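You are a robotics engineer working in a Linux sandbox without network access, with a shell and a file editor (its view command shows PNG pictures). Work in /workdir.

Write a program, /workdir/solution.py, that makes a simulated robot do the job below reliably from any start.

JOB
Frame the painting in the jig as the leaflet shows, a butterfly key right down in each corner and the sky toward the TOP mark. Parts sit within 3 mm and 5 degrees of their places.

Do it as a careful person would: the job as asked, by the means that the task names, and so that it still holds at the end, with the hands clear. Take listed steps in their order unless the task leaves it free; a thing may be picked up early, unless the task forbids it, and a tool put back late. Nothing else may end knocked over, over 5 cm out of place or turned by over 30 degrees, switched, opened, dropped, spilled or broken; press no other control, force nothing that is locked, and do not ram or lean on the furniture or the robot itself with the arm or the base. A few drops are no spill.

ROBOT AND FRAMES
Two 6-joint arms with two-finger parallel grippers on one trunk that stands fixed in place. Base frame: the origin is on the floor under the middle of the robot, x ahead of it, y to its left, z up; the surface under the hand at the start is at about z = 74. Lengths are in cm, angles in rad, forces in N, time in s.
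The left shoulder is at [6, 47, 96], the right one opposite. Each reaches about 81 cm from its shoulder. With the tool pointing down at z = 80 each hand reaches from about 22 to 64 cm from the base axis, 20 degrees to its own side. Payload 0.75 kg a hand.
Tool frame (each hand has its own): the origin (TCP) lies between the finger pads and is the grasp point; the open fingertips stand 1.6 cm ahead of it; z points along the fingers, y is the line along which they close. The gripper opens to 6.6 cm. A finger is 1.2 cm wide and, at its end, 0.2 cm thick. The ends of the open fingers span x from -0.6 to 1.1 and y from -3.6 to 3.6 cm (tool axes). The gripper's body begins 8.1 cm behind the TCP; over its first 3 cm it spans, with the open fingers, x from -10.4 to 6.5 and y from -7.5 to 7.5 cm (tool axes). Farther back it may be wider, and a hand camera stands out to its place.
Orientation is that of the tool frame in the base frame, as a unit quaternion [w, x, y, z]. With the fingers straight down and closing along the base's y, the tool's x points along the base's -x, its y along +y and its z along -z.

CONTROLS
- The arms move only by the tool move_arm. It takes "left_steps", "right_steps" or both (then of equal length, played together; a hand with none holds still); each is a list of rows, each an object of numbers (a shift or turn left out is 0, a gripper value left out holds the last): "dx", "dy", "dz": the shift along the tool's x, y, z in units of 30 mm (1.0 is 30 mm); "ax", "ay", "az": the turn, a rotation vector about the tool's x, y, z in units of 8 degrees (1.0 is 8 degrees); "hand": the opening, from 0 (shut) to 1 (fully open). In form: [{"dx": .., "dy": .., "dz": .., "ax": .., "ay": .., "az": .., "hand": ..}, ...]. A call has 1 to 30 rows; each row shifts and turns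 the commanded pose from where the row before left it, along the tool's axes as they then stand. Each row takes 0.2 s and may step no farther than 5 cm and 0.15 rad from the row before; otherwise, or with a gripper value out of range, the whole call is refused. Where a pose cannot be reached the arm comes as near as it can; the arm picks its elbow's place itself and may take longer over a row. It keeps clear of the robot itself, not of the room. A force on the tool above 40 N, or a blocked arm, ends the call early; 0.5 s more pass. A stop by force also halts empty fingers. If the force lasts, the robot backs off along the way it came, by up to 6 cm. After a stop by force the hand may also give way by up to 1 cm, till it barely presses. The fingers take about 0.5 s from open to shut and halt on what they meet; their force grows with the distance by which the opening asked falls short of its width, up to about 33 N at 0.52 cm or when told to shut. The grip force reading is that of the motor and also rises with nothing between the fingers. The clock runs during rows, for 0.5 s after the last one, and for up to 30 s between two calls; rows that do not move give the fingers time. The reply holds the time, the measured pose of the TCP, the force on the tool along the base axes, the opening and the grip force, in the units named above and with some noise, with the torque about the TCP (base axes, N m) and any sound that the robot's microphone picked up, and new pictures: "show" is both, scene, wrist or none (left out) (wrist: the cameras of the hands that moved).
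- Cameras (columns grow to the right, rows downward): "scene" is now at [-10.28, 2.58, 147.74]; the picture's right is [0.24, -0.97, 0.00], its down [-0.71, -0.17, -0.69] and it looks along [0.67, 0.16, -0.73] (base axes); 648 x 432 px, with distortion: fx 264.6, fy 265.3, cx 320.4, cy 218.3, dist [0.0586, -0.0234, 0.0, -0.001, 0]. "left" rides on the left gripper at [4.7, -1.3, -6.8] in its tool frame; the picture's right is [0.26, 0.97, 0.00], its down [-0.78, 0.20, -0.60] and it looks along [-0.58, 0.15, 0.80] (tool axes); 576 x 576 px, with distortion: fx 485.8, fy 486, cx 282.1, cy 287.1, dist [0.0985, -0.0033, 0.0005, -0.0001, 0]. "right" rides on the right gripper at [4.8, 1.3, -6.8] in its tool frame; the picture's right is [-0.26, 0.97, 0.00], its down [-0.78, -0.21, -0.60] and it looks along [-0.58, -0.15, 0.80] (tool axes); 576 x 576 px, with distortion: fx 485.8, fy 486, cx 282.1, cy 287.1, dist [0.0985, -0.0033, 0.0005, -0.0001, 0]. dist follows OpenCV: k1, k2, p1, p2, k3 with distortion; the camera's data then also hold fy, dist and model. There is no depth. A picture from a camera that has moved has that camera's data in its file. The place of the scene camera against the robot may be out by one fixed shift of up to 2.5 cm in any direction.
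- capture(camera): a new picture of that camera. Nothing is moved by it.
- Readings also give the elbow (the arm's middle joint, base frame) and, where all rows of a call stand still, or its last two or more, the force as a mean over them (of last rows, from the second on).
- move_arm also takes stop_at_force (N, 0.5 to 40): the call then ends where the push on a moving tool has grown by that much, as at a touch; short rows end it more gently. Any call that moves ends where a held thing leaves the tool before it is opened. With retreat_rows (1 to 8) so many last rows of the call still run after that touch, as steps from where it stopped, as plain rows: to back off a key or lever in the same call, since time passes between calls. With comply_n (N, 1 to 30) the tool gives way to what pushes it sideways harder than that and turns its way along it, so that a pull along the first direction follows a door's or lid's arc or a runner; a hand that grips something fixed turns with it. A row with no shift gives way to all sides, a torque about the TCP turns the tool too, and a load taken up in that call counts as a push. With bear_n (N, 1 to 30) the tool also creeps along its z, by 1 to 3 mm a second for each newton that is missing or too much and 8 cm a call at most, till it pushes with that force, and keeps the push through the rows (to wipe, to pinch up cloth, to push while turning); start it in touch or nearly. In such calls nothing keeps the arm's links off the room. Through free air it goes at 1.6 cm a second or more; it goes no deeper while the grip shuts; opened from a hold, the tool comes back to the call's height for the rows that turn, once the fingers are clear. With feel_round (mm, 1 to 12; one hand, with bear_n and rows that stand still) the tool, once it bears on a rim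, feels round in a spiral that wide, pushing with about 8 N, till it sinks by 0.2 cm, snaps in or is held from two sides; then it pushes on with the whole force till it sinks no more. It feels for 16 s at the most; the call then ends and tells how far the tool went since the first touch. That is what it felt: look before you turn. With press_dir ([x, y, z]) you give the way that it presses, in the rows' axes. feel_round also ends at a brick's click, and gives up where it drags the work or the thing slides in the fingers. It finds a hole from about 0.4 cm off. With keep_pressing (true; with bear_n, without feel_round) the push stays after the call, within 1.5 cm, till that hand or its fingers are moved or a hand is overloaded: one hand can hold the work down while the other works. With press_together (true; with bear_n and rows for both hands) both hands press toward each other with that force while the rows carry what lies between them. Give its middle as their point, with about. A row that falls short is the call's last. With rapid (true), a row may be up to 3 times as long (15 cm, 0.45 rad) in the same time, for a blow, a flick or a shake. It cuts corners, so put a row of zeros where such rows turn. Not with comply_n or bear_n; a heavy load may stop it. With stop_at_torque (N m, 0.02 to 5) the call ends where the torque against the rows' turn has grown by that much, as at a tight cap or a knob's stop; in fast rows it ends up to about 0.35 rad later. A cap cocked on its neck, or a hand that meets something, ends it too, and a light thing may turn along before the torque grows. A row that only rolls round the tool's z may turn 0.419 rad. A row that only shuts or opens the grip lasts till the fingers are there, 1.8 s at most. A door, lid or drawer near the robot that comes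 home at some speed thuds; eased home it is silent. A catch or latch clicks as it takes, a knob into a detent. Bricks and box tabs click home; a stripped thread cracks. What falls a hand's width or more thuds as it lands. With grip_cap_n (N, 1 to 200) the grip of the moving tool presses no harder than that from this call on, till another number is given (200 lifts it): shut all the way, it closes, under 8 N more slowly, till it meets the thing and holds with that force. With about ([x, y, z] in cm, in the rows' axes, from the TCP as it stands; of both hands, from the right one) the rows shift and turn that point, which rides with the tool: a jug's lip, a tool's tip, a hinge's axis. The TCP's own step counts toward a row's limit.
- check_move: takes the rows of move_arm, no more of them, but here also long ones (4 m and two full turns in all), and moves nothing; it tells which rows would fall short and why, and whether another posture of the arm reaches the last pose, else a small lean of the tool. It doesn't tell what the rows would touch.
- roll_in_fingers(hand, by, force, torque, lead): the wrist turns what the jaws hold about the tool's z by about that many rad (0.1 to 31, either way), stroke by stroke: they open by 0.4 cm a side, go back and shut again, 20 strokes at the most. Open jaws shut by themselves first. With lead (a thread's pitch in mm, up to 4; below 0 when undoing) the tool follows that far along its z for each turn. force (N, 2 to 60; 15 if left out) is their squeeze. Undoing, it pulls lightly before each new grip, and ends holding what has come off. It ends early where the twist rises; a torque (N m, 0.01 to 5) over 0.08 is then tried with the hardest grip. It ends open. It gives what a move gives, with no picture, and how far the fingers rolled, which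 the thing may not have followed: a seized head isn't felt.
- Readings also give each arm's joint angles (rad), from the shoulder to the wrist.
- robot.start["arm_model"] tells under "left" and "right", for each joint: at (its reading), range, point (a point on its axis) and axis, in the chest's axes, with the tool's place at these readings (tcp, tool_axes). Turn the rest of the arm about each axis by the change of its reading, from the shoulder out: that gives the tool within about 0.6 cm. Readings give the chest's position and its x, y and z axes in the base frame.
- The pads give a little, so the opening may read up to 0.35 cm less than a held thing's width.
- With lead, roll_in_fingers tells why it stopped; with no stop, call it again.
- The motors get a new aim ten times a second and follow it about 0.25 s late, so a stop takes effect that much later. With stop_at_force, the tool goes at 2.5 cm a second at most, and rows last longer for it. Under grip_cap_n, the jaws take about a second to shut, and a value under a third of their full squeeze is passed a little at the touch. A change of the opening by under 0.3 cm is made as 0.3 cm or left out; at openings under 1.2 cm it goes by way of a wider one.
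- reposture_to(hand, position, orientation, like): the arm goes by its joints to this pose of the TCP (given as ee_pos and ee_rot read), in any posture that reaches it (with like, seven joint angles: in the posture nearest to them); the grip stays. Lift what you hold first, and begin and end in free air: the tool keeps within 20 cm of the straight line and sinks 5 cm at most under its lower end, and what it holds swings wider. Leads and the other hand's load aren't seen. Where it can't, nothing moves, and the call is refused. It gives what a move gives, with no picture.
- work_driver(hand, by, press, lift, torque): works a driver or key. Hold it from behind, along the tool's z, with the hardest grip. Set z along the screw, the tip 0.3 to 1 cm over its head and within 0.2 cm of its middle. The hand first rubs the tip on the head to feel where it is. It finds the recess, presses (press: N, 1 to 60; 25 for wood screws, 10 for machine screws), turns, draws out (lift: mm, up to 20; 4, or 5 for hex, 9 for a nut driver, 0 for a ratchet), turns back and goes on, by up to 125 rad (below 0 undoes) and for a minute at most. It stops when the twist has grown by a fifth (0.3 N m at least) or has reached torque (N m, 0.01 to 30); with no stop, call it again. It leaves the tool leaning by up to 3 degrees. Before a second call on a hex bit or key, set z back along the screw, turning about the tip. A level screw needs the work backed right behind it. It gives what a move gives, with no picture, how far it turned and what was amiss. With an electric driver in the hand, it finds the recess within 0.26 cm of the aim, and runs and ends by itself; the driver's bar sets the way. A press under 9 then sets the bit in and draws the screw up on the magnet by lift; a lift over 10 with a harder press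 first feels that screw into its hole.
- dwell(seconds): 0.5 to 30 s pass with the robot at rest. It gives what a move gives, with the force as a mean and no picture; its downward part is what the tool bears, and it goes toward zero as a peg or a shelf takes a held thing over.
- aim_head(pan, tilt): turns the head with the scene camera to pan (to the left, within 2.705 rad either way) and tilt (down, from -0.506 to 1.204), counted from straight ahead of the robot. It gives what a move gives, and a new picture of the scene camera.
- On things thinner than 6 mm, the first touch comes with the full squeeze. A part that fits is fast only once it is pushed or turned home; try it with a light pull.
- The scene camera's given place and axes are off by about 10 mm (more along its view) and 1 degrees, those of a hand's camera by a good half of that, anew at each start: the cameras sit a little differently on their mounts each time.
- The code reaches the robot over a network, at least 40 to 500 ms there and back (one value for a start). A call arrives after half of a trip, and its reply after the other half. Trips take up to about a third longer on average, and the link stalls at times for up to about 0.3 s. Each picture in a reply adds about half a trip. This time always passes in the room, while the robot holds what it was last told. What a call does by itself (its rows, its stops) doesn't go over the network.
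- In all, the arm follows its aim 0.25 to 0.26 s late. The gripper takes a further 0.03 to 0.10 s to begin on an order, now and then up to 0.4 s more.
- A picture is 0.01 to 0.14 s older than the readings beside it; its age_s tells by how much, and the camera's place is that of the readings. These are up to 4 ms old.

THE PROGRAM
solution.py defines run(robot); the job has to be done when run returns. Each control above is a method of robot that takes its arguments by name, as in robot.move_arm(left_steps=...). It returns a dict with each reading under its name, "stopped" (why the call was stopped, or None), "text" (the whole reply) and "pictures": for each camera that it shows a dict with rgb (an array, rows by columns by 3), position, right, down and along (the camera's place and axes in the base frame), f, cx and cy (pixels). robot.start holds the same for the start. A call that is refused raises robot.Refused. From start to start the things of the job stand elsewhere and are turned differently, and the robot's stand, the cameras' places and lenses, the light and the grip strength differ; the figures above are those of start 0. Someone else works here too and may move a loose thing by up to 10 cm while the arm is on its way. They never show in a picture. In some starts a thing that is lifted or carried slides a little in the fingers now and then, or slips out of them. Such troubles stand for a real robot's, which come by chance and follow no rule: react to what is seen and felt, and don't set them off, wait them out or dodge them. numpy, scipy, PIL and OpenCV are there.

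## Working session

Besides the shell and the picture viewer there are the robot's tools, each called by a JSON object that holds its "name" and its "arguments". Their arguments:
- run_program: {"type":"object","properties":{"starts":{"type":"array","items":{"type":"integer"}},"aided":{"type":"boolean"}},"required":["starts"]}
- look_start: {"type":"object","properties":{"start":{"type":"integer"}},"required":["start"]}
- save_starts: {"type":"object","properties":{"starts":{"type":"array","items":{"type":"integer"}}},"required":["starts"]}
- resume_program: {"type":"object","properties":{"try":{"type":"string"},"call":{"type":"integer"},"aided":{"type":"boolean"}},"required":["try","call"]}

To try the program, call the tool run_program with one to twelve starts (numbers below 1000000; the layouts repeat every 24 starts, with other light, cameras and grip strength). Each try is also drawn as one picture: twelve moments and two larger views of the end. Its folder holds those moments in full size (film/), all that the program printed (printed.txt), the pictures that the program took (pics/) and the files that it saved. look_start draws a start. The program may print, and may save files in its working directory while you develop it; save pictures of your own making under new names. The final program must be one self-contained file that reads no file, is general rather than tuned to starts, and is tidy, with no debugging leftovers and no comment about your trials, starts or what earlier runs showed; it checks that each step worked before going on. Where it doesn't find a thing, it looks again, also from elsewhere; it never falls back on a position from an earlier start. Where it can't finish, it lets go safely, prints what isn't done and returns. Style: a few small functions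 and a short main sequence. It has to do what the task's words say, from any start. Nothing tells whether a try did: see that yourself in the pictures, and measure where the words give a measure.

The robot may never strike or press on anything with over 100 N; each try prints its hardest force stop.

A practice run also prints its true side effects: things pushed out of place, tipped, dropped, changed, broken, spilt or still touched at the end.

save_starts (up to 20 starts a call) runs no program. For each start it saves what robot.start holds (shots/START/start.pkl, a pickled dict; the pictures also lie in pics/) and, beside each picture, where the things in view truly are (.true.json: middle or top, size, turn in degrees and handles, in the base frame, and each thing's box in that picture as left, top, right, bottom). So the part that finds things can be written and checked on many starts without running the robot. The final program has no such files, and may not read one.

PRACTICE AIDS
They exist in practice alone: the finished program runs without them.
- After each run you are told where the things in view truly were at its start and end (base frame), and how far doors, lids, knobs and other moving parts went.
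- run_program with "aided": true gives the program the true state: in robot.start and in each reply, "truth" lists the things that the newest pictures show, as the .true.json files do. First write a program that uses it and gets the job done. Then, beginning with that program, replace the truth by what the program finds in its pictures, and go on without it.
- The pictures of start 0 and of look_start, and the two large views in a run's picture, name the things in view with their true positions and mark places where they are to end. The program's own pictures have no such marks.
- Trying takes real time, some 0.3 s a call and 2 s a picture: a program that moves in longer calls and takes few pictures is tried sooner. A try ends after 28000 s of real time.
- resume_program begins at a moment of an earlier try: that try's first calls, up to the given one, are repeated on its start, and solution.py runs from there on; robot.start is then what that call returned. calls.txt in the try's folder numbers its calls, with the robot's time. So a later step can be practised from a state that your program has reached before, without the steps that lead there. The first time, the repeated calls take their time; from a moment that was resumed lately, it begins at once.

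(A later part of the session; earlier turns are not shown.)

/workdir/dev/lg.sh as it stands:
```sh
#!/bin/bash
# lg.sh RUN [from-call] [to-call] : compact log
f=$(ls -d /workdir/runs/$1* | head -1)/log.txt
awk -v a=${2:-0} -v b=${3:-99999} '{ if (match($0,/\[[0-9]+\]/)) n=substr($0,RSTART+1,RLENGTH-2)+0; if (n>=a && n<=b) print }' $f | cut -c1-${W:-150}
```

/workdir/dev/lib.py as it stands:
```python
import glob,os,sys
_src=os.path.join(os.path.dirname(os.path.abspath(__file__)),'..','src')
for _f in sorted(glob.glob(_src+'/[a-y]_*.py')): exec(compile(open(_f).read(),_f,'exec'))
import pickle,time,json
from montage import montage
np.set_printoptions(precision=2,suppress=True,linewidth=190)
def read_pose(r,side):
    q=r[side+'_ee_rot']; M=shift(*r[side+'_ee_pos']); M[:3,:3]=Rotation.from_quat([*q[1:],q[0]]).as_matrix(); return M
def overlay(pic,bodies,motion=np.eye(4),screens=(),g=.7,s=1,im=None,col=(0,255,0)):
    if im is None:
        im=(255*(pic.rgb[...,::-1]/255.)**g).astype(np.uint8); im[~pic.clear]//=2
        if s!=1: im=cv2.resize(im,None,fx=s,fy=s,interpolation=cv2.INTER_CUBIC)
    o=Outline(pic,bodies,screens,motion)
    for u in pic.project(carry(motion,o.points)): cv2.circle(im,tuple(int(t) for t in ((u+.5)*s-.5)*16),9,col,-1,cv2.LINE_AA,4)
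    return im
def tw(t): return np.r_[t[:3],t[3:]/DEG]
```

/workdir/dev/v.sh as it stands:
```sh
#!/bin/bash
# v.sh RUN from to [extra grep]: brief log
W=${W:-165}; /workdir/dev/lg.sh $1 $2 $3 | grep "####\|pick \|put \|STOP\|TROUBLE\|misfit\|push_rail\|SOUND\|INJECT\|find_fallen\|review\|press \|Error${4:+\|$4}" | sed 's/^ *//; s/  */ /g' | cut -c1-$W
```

```bash
cd /workdir && W=150 dev/lg.sh 043_start178 425 446 | sed 's/^ *//; s/  */ /g' | grep -v "align K\|=spot\|check_part False" | cut -c1-120 | head -90; python3 dev/show.py 043_start178 431 440 442 444 o=JR s=0.9 cols=2
```

```text
[425] =align JRRRRKKK pic425 s0.72 n818 d[-0.02 -0.01 -0.03] r[ 0. 0.1 -0.1]
[425] =align J pic425 s0.76 n411 d[-0.01 -0.01 0.02] r[-0.1 -0.1 -0.1]
[425] =align R pic425 s0.67 n180 d[ 0.01 -0.03 -0.04] r[-0. 0.2 -0. ]
[425] =align R pic425 s0.78 n97 d[-0. 0. -0.02] r[0. 0. 0.]
[425] =align R pic425 s0.83 n72 d[ 0.01 -0.01 -0. ] r[-0. -0. -0.1]
[425] =align R pic425 s0.66 n190 d[ 0. -0.02 0. ] r[ 0. 0. -0.1]
[425] =align R pic425 s0.80 n143 d[ 0. -0. 0.] r[0. 0. 0.]
[425] =align R pic425 s0.82 n71 d[-0. -0. 0.] r[ 0. 0. -0.1]
[425] =line_up (37.89 -4.10 77.34 y-135.8 t0.5) truth []
[425] on r 0.8 off [-0.06 -0.02 0.17] [-0.1 0.2 -0.1] F[0. 0. 1.]
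[426] =on r 0.0 off [-0.05 -0.08 0.04] [-0. 0.5 0. ] F[-0. -0. 7.]
[427] =align JRRRRKKK pic427 s0.59 n730 d[0.03 0.02 0.02] r[ 0.1 -0.1 0. ]
[427] =align J pic427 s0.73 n390 d[0.03 0.01 0.05] r[-0.1 -0.2 0. ]
[427] =align R pic427 s0.69 n173 d[ 0. -0.05 0.01] r[-0.1 0.1 0.1]
[427] =align R pic427 s0.84 n135 d[-0.04 -0.05 -0.02] r[ 0. 0. -0.]
[427] =align R pic427 s0.66 n181 d[ 0. -0.05 0. ] r[0. 0. 0.1]
[427] =align R pic427 s0.83 n135 d[-0.04 -0.04 0. ] r[ 0. 0. -0.]
[427] let_go (37.97 -4.21 76.37 y-135.3 t2.5)
[428] =fingers_to 3.17 -> 3.09
[429] press 18 [37.93 -4.12 77.6 ]
[430] =route r q[0.89 0.77 1.16 0.08 1.23 1.67] miss [ 4. -2. -10. -0. 5. 4.]
[431] =align JRRRRKKK pic431 s0.56 n1146 d[-0.02 -0.01 -0.07] r[ 0. 0.2 -0. ]
[431] =align J pic431 s0.81 n442 d[-0.01 -0. 0.03] r[-0.1 -0.1 -0. ]
[431] =align R pic431 s0.75 n29 d[-0.11 -0.02 -0.08] r[ 0.1 0.1 -0.1]
[431] =align R pic431 s0.57 n232 d[0.04 0.05 0.01] r[ 0.1 0.3 -0.1]
[431] =align R pic431 s0.37 n134 d[-0.09 0.25 -0.01] r[ 0. 0. -0.1]
[431] =align R pic431 s0.84 n154 d[ 0.03 0.06 -0.02] r[0.1 0. 0.2]
[431] =align R pic431 s0.71 n37 d[-0.15 0.02 0. ] r[ 0. 0. -0.1]
[431] =align R pic431 s0.53 n230 d[0.04 0.05 0. ] r[ 0. 0. -0.2]
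[431] =align R pic431 s0.31 n168 d[-0.09 0.24 0. ] r[ 0. 0. -0.2]
[431] =align R pic431 s0.76 n217 d[0.02 0.06 0. ] r[0. 0. 0.3]
[432] =to r 1.8 off [0.17 0.16 0.7 ] [ 1. -0.2 0.1] F[ 0. -1. 10.]
[434] =to r 0.5 off [-0.08 0.12 -0.1 ] [ 0. -0. -0.1] F[ 0. 1. 12.]
[434] on r 0.5 off [-0.08 0.12 -0.1 ] [ 0. -0. -0.1] F[ 0. 1. 12.]
[435] =on r 0.0 off [-0.04 0.13 0.3 ] [-0.1 -0.2 -0.1] F[-3. -2. 15.]
[435] bear 18 [37.88 -3.99 77.9 ]
[437] =bear 77.57 [37.99 -4.04 77.57]
[439] =fingers_to 6.60 -> 6.60
[440] =align JRRRRKKK pic440 s0.41 n1696 d[-0.08 -0.03 -0.19] r[ 0. 0.4 -0.3]
[440] =align J pic440 s0.80 n505 d[-0.01 0.01 -0.01] r[-0.1 0. -0. ]
[440] =align R pic440 s0.84 n151 d[-0.16 0.02 -0.11] r[ 0.3 0.1 -0.8]
[440] =align R pic440 s0.41 n420 d[ 0.34 -0.19 0.01] r[-0.1 0.2 0.8]
[440] =align R pic440 s0.27 n336 d[ 0.03 -0.32 0.02] r[-0.1 -0. -0.1]
[440] =align R pic440 s0.67 n174 d[-0.39 0.05 -0.04] r[ 0. 0.1 -0.3]
[440] =align R pic440 s0.76 n209 d[-0.15 0.08 0. ] r[ 0. 0. -0.6]
[440] =align R pic440 s0.41 n415 d[ 0.35 -0.19 0. ] r[0. 0. 0.8]
[440] =align R pic440 s0.27 n329 d[ 0.04 -0.32 0. ] r[0. 0. 0.]
[440] =align R pic440 s0.60 n258 d[0.04 0.06 0. ] r[ 0. 0. -0.1]
[441] =route r q[ 1.13 0.83 1.09 -0.55 1.4 -1.14] miss [ 4. 1. -5. -1. 3. 4.]
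[442] =align JRRRRKKK pic442 s0.45 n1013 d[-0. 0.06 -0.06] r[-0.2 0.3 0.2]
[442] =align J pic442 s0.72 n396 d[-0. -0.01 0.1 ] r[-0.2 -0. 0.1]
[442] =align R pic442 s0.57 n350 d[ 0.03 -0.03 -0.02] r[0. 0.5 0.7]
[442] =align R pic442 s0.39 n315 d[-0.08 0.36 0.15] r[ 0.1 -0.1 -1.3]
[442] =align R pic442 s0.54 n340 d[ 0.02 -0.03 0. ] r[0. 0. 0.6]
[442] =align R pic442 s0.33 n311 d[0.11 0.22 0. ] r[ 0. 0. -0.]
[443] =route r q[0.74 0.79 0.88 0.48 1.57 1.44] miss [ 2. -2. -2. -2. 1. 6.]
[444] =align JRRRRKKK pic444 s0.42 n1803 d[-0.09 0.06 -0.11] r[ 0.4 0.2 -0.2]
[444] =align J pic444 s0.74 n493 d[-0.03 0.06 0.06] r[ 0. 0. -0.]
[444] =align R pic444 s0.88 n165 d[-0.07 -0.01 -0.11] r[ 0.1 0.2 -0.4]
[444] =align R pic444 s0.41 n239 d[ 0.16 -0.3 0.02] r[-0.2 -0. -0.2]
[444] =align R pic444 s0.48 n359 d[-0.01 0.13 0. ] r[-0.1 -0. 0.1]
[444] =align R pic444 s0.84 n164 d[-0.46 0.03 -0.12] r[ 0.2 0.2 -0.4]
[444] =align R pic444 s0.79 n237 d[-0.08 -0. 0. ] r[ 0. 0. -0.4]
[444] =align R pic444 s0.42 n313 d[ 0.12 -0.25 0. ] r[0. 0. 0.6]
[444] =align R pic444 s0.46 n349 d[0.01 0.13 0. ] r[0. 0. 0.1]
[444] =align R pic444 s0.68 n232 d[-0.08 0.07 0. ] r[ 0. 0. -0.2]
[444] #### fill bottom left key t=916 real=1162
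[444] find_fallen key [37.96 -4.1 76.77]
[445] =route r q[0.74 0.82 1.02 0.49 1.42 1.36] miss [ 2. 5. -15. -3. 13. 9.]
[446] =align JRRRRKKK pic446 s0.47 n1364 d[0. 0.02 0.01] r[-0.1 0.1 -0.1]
[446] =align J pic446 s0.68 n337 d[0.01 0.03 0.01] r[ 0.1 0. -0.1]
[446] =align R pic446 s0.79 n126 d[-0.03 -0.02 0.02] r[0. 0. 0.]
[446] =align R pic446 s0.36 n306 d[ 0. -0.24 0.05] r[-0. 0. 0.4]
[446] =align R pic446 s0.42 n407 d[ 0.01 -0.02 0.08] r[ 0. -0.1 -0.2]
[446] =align R pic446 s0.69 n72 d[-0.06 -0.01 0.02] r[-0. 0. 0.1]
[446] =align R pic446 s0.80 n124 d[-0.02 -0.02 0. ] r[0. 0. 0.]
[446] =align R pic446 s0.33 n349 d[-0. -0.06 0. ] r[0. 0. 0.2]
[446] =align R pic446 s0.41 n408 d[ 0.02 -0.01 0. ] r[ 0. 0. -0.2]
[446] =align R pic446 s0.62 n129 d[-0.08 -0.04 0. ] r[ 0. 0. -0.1]
[446] =is_new_part False s0.58 n45 clear -0.60
[446] =is_new_part True s0.58 n135 clear -0.21
[446] =check_part True (37.73 -4.05 76.85 y-135.9 t4.0) mid [37.67 -4.04 77.65] []
[446] =find_fallen ['(37.73 -4.05 76.85 y-135.9 t4.0) mid [37.67 -4.04 77.65]'] | truth []
[446] =misfit [0.39 1.13] off (0.08 -0.25 1.05 y-0.8 t4.0) []
[446] press 18 [37.96 -4.17 77.6 ]
```

View /workdir/dev/m.png

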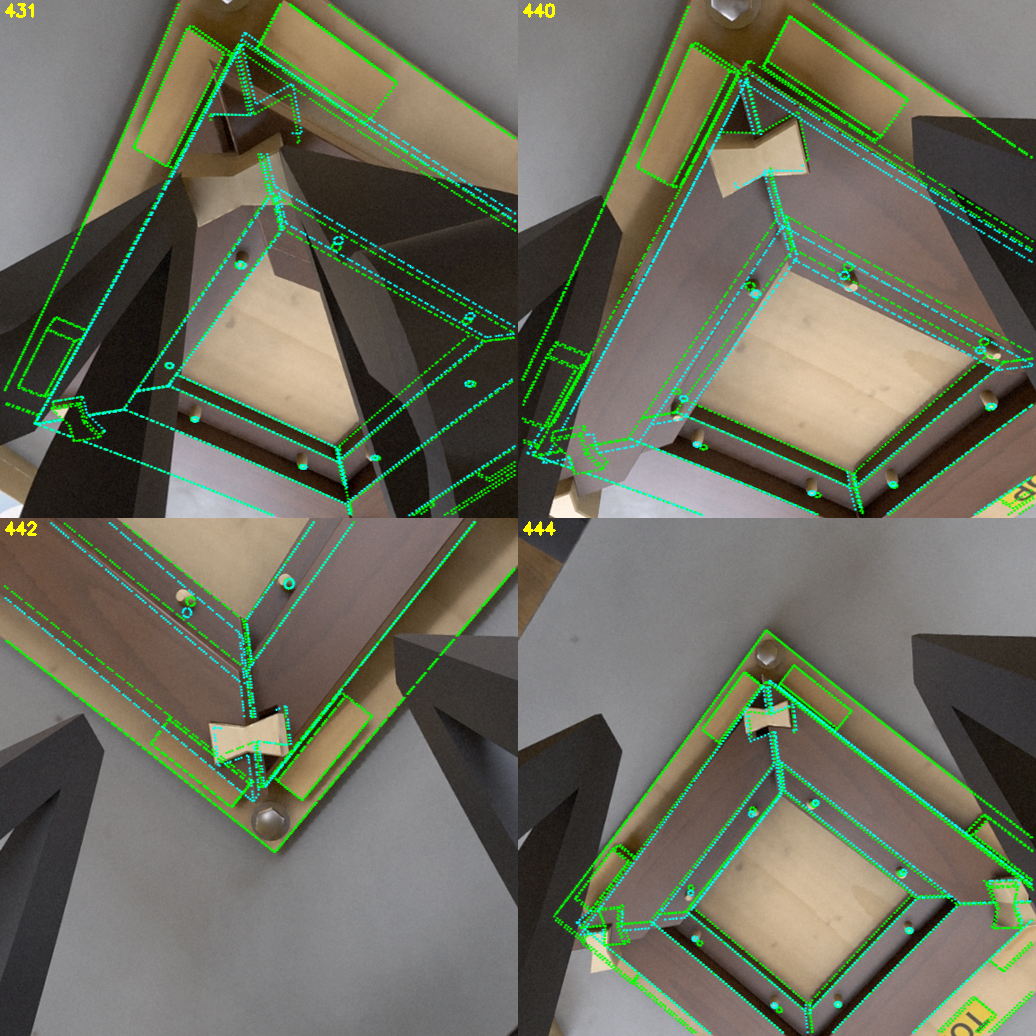

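```bash
cd /workdir && python3 dev/show.py 043_start178 425 427 431 440 o=0 s=1.0 cols=2; awk '$1>=426 && $1<=439' runs/043_start178/calls.txt | cut -c1-200
```

```text
426 874.7 s move_arm
427 874.8 s capture
428 878.5 s move_arm
429 880.6 s move_arm
430 882.0 s move_arm
431 882.1 s capture
432 885.8 s move_arm
433 887.1 s move_arm
434 889.2 s move_arm
435 890.9 s move_arm
436 893.1 s move_arm
437 894.6 s move_arm
438 896.7 s move_arm
439 898.6 s move_arm
```

View /workdir/dev/m.png

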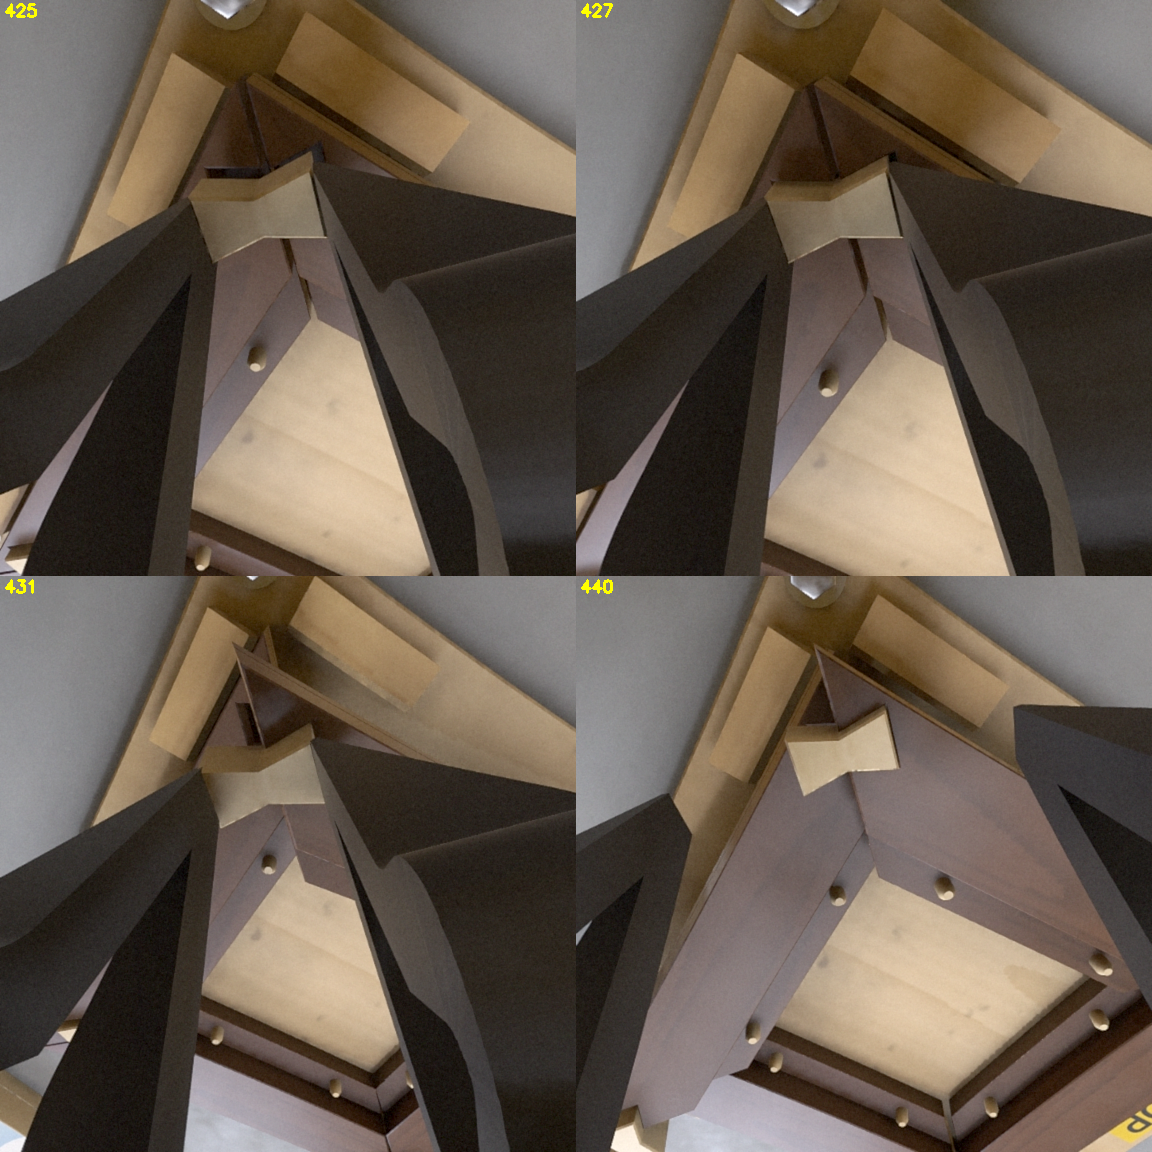

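```bash
cd /workdir && grep -n "^ *\[\(42[6-9]\|43[0-9]\)\]" runs/043_start178/log.txt | grep -v "=align" | cut -c1-220; ls runs/043_start178 | tr '\n' ' '; cat dev/x_debug.py | head -150
```

```text
1064:  [426] =on r 0.0 off [-0.05 -0.08  0.04] [-0.   0.5  0. ] F[-0. -0.  7.]
1072:  [427] let_go (37.97 -4.21 76.37 y-135.3 t2.5)
1073:    [428] =fingers_to 3.17 -> 3.09
1074:[429] press 18 [37.93 -4.12 77.6 ]
1075:  [430] =route r q[0.89 0.77 1.16 0.08 1.23 1.67] miss [  4.  -2. -10.  -0.   5.   4.]
1086:  [432] =to r 1.8 off [0.17 0.16 0.7 ] [ 1.  -0.2  0.1] F[ 0. -1. 10.]
1087:  [434] =to r 0.5 off [-0.08  0.12 -0.1 ] [ 0.  -0.  -0.1] F[ 0.  1. 12.]
1088:  [434] on r 0.5 off [-0.08  0.12 -0.1 ] [ 0.  -0.  -0.1] F[ 0.  1. 12.]
1089:  [435] =on r 0.0 off [-0.04  0.13  0.3 ] [-0.1 -0.2 -0.1] F[-3. -2. 15.]
1090:  [435] bear 18 [37.88 -3.99 77.9 ]
1091:  [437] =bear 77.57 [37.99 -4.04 77.57]
1092:[439] =fingers_to 6.60 -> 6.60
calls.txt film film.png fits.pkz log.txt pics printed.txt solution.py state_1056.pkz state_1176.pkz state_1275.pkz state_1341.pkz state_1383.pkz state_1427.pkz state_1475.pkz state_1479.pkz state_158.pkz state_216.pkz state_227.pkz state_26.pkz state_282.pkz state_318.pkz state_361.pkz state_444.pkz state_466.pkz state_68.pkz state_91.pkz # ---- debugging hooks (never part of the final program)
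import pickle, time, traceback, sys, os
np.set_printoptions(precision=2, suppress=True, linewidth=200)
_LOG = open('log.txt', 'w'); _N = {'call': 0, 'pic': 0, 'depth': 0}; _ST = {}; _FITS = []; _PICS = []
def dbg(*a):
    print('  ' * _N['depth'] + '[%d]' % _N['call'], *a, file=_LOG, flush=True)
def _pl(P): return '(%.2f %.2f %.2f y%.1f t%.1f)' % (*P[:3, 3], yaw_of(P) / DEG, np.arccos(np.clip(P[2, 2], -1, 1)) / DEG)
class _Robot:
    def __init__(s, r): s._r = r; s.start = r.start; s.Refused = r.Refused
    def __getattr__(s, n):
        f = getattr(s._r, n)
        def g(**k):
            _N['call'] += 1; r = f(**k); _ST['reply'] = r if 'clock' in r else _ST.get('reply', {})
            if r.get('stopped') or 'short by' in r['text']: dbg('STOP', r.get('stopped'), [l for l in r['text'].split('\n') if 'stops so' in l or 'short by' in l or 'sound' in l], r.get('left_finger_gap'), r.get('right_finger_gap'))
            elif 'sound' in r['text'] or 'heard' in r['text']: dbg('SOUND', [l for l in r['text'].split('\n') if 'sound' in l or 'heard' in l])
            if r.get('pictures'): _N['pic'] = _N['call']; _PICS.append(_N['call']); _ST['truth'] = r.get('truth')
            return r
        return g
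_QUIET = []
def _wrap(name, before=None, after=None, owner=None):
    f = getattr(owner, name) if owner else globals()[name]
    def g(*a, **k):
        if before: dbg(name, before(*a, **k))
        _N['depth'] += 1
        try: r = f(*a, **k)
        except Trouble as e:
            if e is not _ST.get('e'): _ST['e'] = e; dbg('TROUBLE', e)
            raise
        finally: _N['depth'] -= 1
        if after:
            t = after(r, *a, **k)
            if t is not None: dbg('=' + name, t)
        return r
    setattr(owner, name, g) if owner else globals().__setitem__(name, g)
def _shape_name(s): return {id(RAIL): 'R', id(KEY): 'K', id(PANEL): 'P', id(JIG): 'J', id(FINGER): 'F'}[id(s)]
def _after_align(fit, jobs, modes):
    pic, bodies, screens = jobs[0]; c = bodies[0].pose
    d = between(c, fit.motion @ c)
    _FITS.append((_N['pic'], pic.pose.copy(), _ST.get('gap'), [(_shape_name(b.shape), b.pose.copy()) for b in bodies],
                  [(_shape_name(b.shape), b.pose.copy()) for b in screens], modes, tuple(fit), np.packbits(pic.clear)))
    return '%s pic%d s%.2f n%d d%s r%s' % (''.join(_shape_name(b.shape) for b in bodies), _N['pic'], fit.score, fit.count, d[:3], (d[3:] / DEG).round(1))
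_wrap('align', None, _after_align)
_wrap('spot', None, lambda r, pic, kind, *a, **k: kind.name + ' ' + ' '.join('%.2f@%.0f,%.0f,%.0f' % (s, *P[:2, 3], yaw_of(P) / DEG) for s, P in r))
_wrap('bear', lambda arm, p, f: '%s %s' % (f, carry(arm.tool(), p)), lambda r, arm, p, f: '%.2f %s' % (r, carry(arm.tool(), p)), Arm); _wrap('learn_height', lambda arm, p, h: '%.2f' % (carry(arm.tool(), p)[2] - h), lambda r, arm, p, h: '%.2f F%s' % (carry(arm.tool(), p)[2] - h, _ST['reply'].get(arm.side + '_contact_force')), Arm)
def _gl(g, short):
    t, P = g.arm.tool(), g.pose(short)
    return '%s %.1f off %s %s F%s' % (g.arm.side[0], short, carry(t, TIP) - carry(P, TIP), (between(P, t)[3:] / DEG).round(1), np.round(_ST['reply'].get(g.arm.side + '_contact_force', 0)))
_wrap('to', None, lambda r, g, short, *a: _gl(g, short), Glide); _wrap('on', lambda g, short, *a, **k: _gl(g, short), lambda r, g, short, *a, **k: _gl(g, 0), Glide)
_wrap('fingers_to', None, lambda r, arm, g: '%.2f -> %.2f' % (g, arm.gap), Arm)
_wrap('route', None, lambda r, b, arm, q, *a: '%s q%s miss %s' % (arm.side[0], q, (1000 * (q - arm.q)).round()))
_wrap('inspect', lambda b, p, *a: np.array(p), lambda r, b, *a: ' '.join('%s%s%s' % (p.kind.name[0], '?' * (p.doubt > SEEN), p.pose[:2, 3].round(1)) for p in b.loose))
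_wrap('survey', None, lambda r, b, *a: _pl(b.jig.pose) + ' '.join('%s%s%s' % (p.kind.name[0], '?' * (p.doubt > SEEN), p.pose[:2, 3].round(1)) for p in b.loose))
_wrap('meet_jig', lambda b, arm: arm.side, lambda r, b, arm: '%s %s' % (arm.error[ZERO] / DEG, arm.error[SHOULDER]))
_wrap('pick', lambda b, arm, part, g: '%s %s %s tilt %.0f x %.1f w %.1f' % (arm.side, part.kind.name, _pl(part.pose), -np.arcsin(g.tool[2, 0]) / DEG, carry(g.tool, TIP)[0], g.width) + ' h %.1f' % (carry(part.pose @ g.tool, TIP)[2] - carry(part.pose, part.shape.corners)[:, 2].min()) + (' skew %s' % (g.skew / DEG).round() if g.skew.any() else ''))
_wrap('put', lambda b, arm, pl: '%s %s' % (pl.name, _pl(b.goal(pl))))
_wrap('let_go', lambda b, arm: _pl(in_hand(arm)[0].pose))
_wrap('press', lambda b, p, s, f: '%s %s' % (f, s)); _wrap('push_rail', lambda b, p, pl: _pl(p.pose))
def _tr(p): return [(t['centre'], t['yaw'], t['tilt']) for t in (_ST.get('truth') or []) if norm(np.array(t['centre']) - carry(p.pose, p.shape.points.mean(0))) < 5 and t['name'][-3:] == p.kind.name[-3:]]
_wrap('misfit', None, lambda r, b, p, pl: '%s off %s %s' % (np.array(r), _pl(inv(b.goal(pl)) @ p.pose), _tr(p)) if r[0] < 6 else None)
def _so(r, picture, body, others):
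    colours = against_table(picture); w = colours[..., 0] - colours[..., 2]
    inside = picture.silhouette([body]) & picture.clear; around = picture.silhouette([body], 12) & ~picture.silhouette([body], 5) & picture.clear & ~picture.silhouette(others, 3)
    return '%s in %.2f (%.2f) out %.2f' % (r, (w[inside] > .14).mean(), np.median(w[inside]), (w[around] > .14).mean())
_wrap('stands_out', None, _so)
def _lu(r, bench, arm, *a):
    tr = [(t['centre'], t['yaw'], t['tilt']) for t in (_ST.get('truth') or []) if norm(np.array(t['centre']) - carry(arm.tool(), TIP)) < 6 and t['name'][-3:] == arm.held.kind.name[-3:]]
    return '%s truth %s' % (_pl(in_hand(arm)[0].pose), tr)
_wrap('line_up', None, _lu)
_wrap('check_part', None, lambda r, b, arm, pic, p, *a, **k: '%s %s%s' % (r, _pl(p.pose), ' mid %s %s' % (p.middle(), _tr(p)) if not p.on_table() or p.pose[2, 2] < .9 else ''))
_wrap('is_new_part', None, lambda r, b, pic, p, found, fit, flat: '%s s%.2f n%d clear %.2f' % (r, fit.score, fit.count, clearance(found, b.known(p))))
def _ff(r, b, l): return '%s | truth %s' % (['%s mid %s' % (_pl(p.pose), p.middle()) for p in b.loose if p.doubt <= SEEN and norm(p.middle() - l.middle()) < 12 and p.kind is l.kind and (not p.on_table() or norm(p.middle() - l.middle()) < 9)], [(t['centre'], t['yaw'], t['tilt']) for t in (_ST.get('truth') or []) if norm(np.array(t['centre']) - l.middle()) < 9 and t['name'][-3:] == l.kind.name[-3:]])
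_wrap('find_fallen', lambda b, l: (b.fallen.append(l), _dump(b, 'fallen'), b.fallen.pop(), '%s %s' % (l.kind.name, l.middle()))[3], _ff)
_wrap('review', lambda b, pl: str([p.name for p in pl]))
def _dump(bench, tag):
    arms = [{k: v for k, v in vars(a).items() if k not in ('robot', 'held')} for a in bench.arms]
    part = lambda p: (p.kind.name, {k: v for k, v in vars(p).items() if k not in ('kind', 'shape')})
    st = dict(arms=arms, jig=bench.jig.pose, extent=np.packbits(bench.extent), obstacles=np.round((bench.obstacles - TABLE) * 5).astype(np.uint8),
              head_fix=bench.head_fix, loose=[part(p) for p in bench.loose], fitted={k: part(p) for k, p in bench.fitted.items()}, call=_N['call'], tag=tag,
              more=(bench.lost_at, [part(p) for p in bench.fallen], bench.key_fell))
    import zlib; open('state_%d.pkz' % _N['call'], 'wb').write(zlib.compress(pickle.dumps(st)))
def _restore(bench, st):
    def part(name, d):
        p = Part({k.name: k for k in KINDS}[name], d['pose'], d['doubt']); vars(p).update(d); return p
    for a, d in zip(bench.arms, st['arms']): vars(a).update(d)
    bench.jig = Body(JIG, st['jig']); bench.extent = np.unpackbits(st['extent']).reshape(GRID.shape[:2]) > 0
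    bench.obstacles = (st['obstacles'] / 5 + TABLE).astype(np.float32); bench.head_fix = st['head_fix']
    bench.loose = [part(*p) for p in st['loose']]; bench.fitted = {k: part(*p) for k, p in st['fitted'].items()}
    _N['call'] += st['call']
    if 'more' in st: bench.lost_at, f, bench.key_fell = st['more']; bench.fallen = [part(*p) for p in ([f] if isinstance(f, tuple) else f or [])]
_fill = fill_next
def fill_next(bench):
    name = bench.unfilled()[0].name
    if STOP_BEFORE and name.startswith(STOP_BEFORE): _dump(bench, name); dbg('#### STOP before', name); raise SystemError('debug stop')
    if not any(a.held for a in bench.arms): _dump(bench, name)
    dbg('#### fill', name, 't=%.0f real=%.0f' % (_ST.get('reply', {}).get('clock', 0), time.time() - _ST['t0']))
    if time.time() - _ST['t0'] > 4000: raise SystemError('debug time-out')
    try: _fill(bench)
    except ValueError: traceback.print_exc(file=_LOG); raise
_Bench, _bearings, _run = Bench, get_bearings, run
def get_bearings(bench):
    if RESUME is None: return _bearings(bench)
    import base64, zlib; _restore(bench, pickle.loads(zlib.decompress(base64.b64decode(RESUME))))
def run(robot):
    _ST['t0'] = time.time(); r = _Robot(robot)
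    try: _run(r)
    except Exception: traceback.print_exc(file=sys.stdout); traceback.print_exc(file=_LOG)
    dbg('#### end t=%.0f real=%.0f' % (_ST.get('reply', {}).get('clock', 0), time.time() - _ST['t0']))
    import zlib; open('fits.pkz', 'wb').write(zlib.compress(pickle.dumps((_FITS, _PICS))))
```

```bash
cd /workdir && W=200 dev/v.sh 043_start176 0 2000 "DeadEnd\|let_go\|=find_fallen" | head -60
```

```text
[26] #### fill top rail t=53 real=69
[35] pick left rail (45.36 19.78 74.00 y-4.0 t0.0) tilt -24 x 4.2 w 3.0 h 1.2
[44] STOP stopped in row 7 (left hand): the held thing left the tool; the commanded pose is now the measured one [] 0.0 6.6
[45] TROUBLE the rail slipped out
[45] #### fill top rail t=106 real=167
[45] let_go (45.44 19.77 77.06 y-3.7 t0.4)
[47] find_fallen rail [45.57 21.92 77.96]
[49] =find_fallen ['(45.34 12.03 74.00 y-7.1 t0.0) mid [45.61 14.16 74.9 ]', '(45.35 20.12 74.00 y-3.4 t0.0) mid [45.48 22.27 74.9 ]'] | truth []
[49] pick left rail (45.35 20.12 74.00 y-3.4 t0.0) tilt -24 x 4.2 w 3.0 h 1.2
[59] put top rail (58.21 -2.80 75.20 y111.6 t0.0)
[69] let_go (58.30 -2.89 75.15 y111.6 t0.4)
[73] push_rail (58.32 -2.98 75.20 y111.6 t0.0)
[85] =misfit [0.13 0. ] off (-0.08 -0.09 0.00 y0.1 t0.0) []
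[85] #### fill bottom rail t=178 real=249
[85] pick left rail (44.25 35.56 74.00 y144.7 t0.0) tilt -18 x 0.3 w 3.0 h 1.2
[95] put bottom rail (43.85 -2.35 75.20 y-90.4 t0.0)
[110] let_go (43.85 -2.43 75.12 y-90.4 t0.2)
[114] =misfit [0.15 0. ] off (0.15 0.02 0.00 y-0.1 t0.0) []
[114] #### fill left rail t=228 real=307
[114] pick left rail (45.34 12.03 74.00 y-7.1 t0.0) tilt -18 x -0.3 w 3.0 h 1.2
[126] put left rail (52.96 6.64 75.20 y179.6 t0.0)
[128] STOP stopped in row 19 (left hand): the held thing left the tool; the commanded pose is now the measured one [] 0.0 6.6
[129] TROUBLE the rail slipped out
[129] #### fill left rail t=256 real=329
[129] let_go (50.61 9.41 80.47 y-141.5 t10.4)
[131] find_fallen rail [52.03 7.9 81.54]
[139] =find_fallen [] | truth []
[139] pick left rail (58.11 23.02 74.00 y-86.7 t0.0) tilt -10 x -0.2 w 3.0 h 1.1
[151] put left rail (52.96 6.64 75.20 y179.6 t0.0)
[182] TROUBLE the rail sits so that the hand has no room to put it down
[182] #### fill left rail t=374 real=520
[183] put table (53.00 16.00 76.37 y-165.0 t15.2)
[192] let_go (53.09 15.95 76.14 y-165.0 t14.8)
[194] review ['top rail', 'bottom rail']
[199] =misfit [0.14 0. ] off (-0.11 -0.07 0.00 y0.0 t0.0) []
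[202] =misfit [0.19 0. ] off (0.18 -0.04 0.00 y0.2 t0.0) []
[202] find_fallen rail [52.03 7.9 81.54]
[208] =find_fallen ['(49.30 9.39 75.48 y-108.1 t5.0) mid [51.41 8.74 76.23]'] | truth []
[208] pick left rail (49.30 9.39 75.48 y-108.1 t5.0) tilt -10 x -0.2 w 3.0 h 1.5
[220] put left rail (52.96 6.64 75.20 y179.6 t0.0)
[240] let_go (52.96 6.52 75.27 y179.5 t0.2)
[244] =misfit [0.19 0. ] off (-0.04 0.14 0.00 y-0.3 t0.0) []
[244] #### fill right rail t=522 real=748
[284] #### fill right rail t=671 real=1003
[324] #### fill right rail t=808 real=1203
[366] #### end t=953 real=1404
```

```bash
cd /workdir && grep "capture" runs/043_start176/calls.txt | awk '$1>=128 && $1<=260 {printf "%s ", $1}'; python3 dev/show.py 043_start176 133 135 139 155 186 204 208 221 244 o=R s=0.72 2>&1 | tail -1
```

```text
133 136 139 141 144 152 154 157 166 173 176 179 182 184 186 188 191 196 199 200 202 205 208 210 213 221 223 226 229 234 239 244 249 251 253 255 257 259 KeyError: 135
```

```bash
cd /workdir && python3 dev/show.py 043_start176 133 136 139 157 186 205 208 221 244 o=0 s=0.72 2>&1 | tail -1
```

```text
(no output)
```

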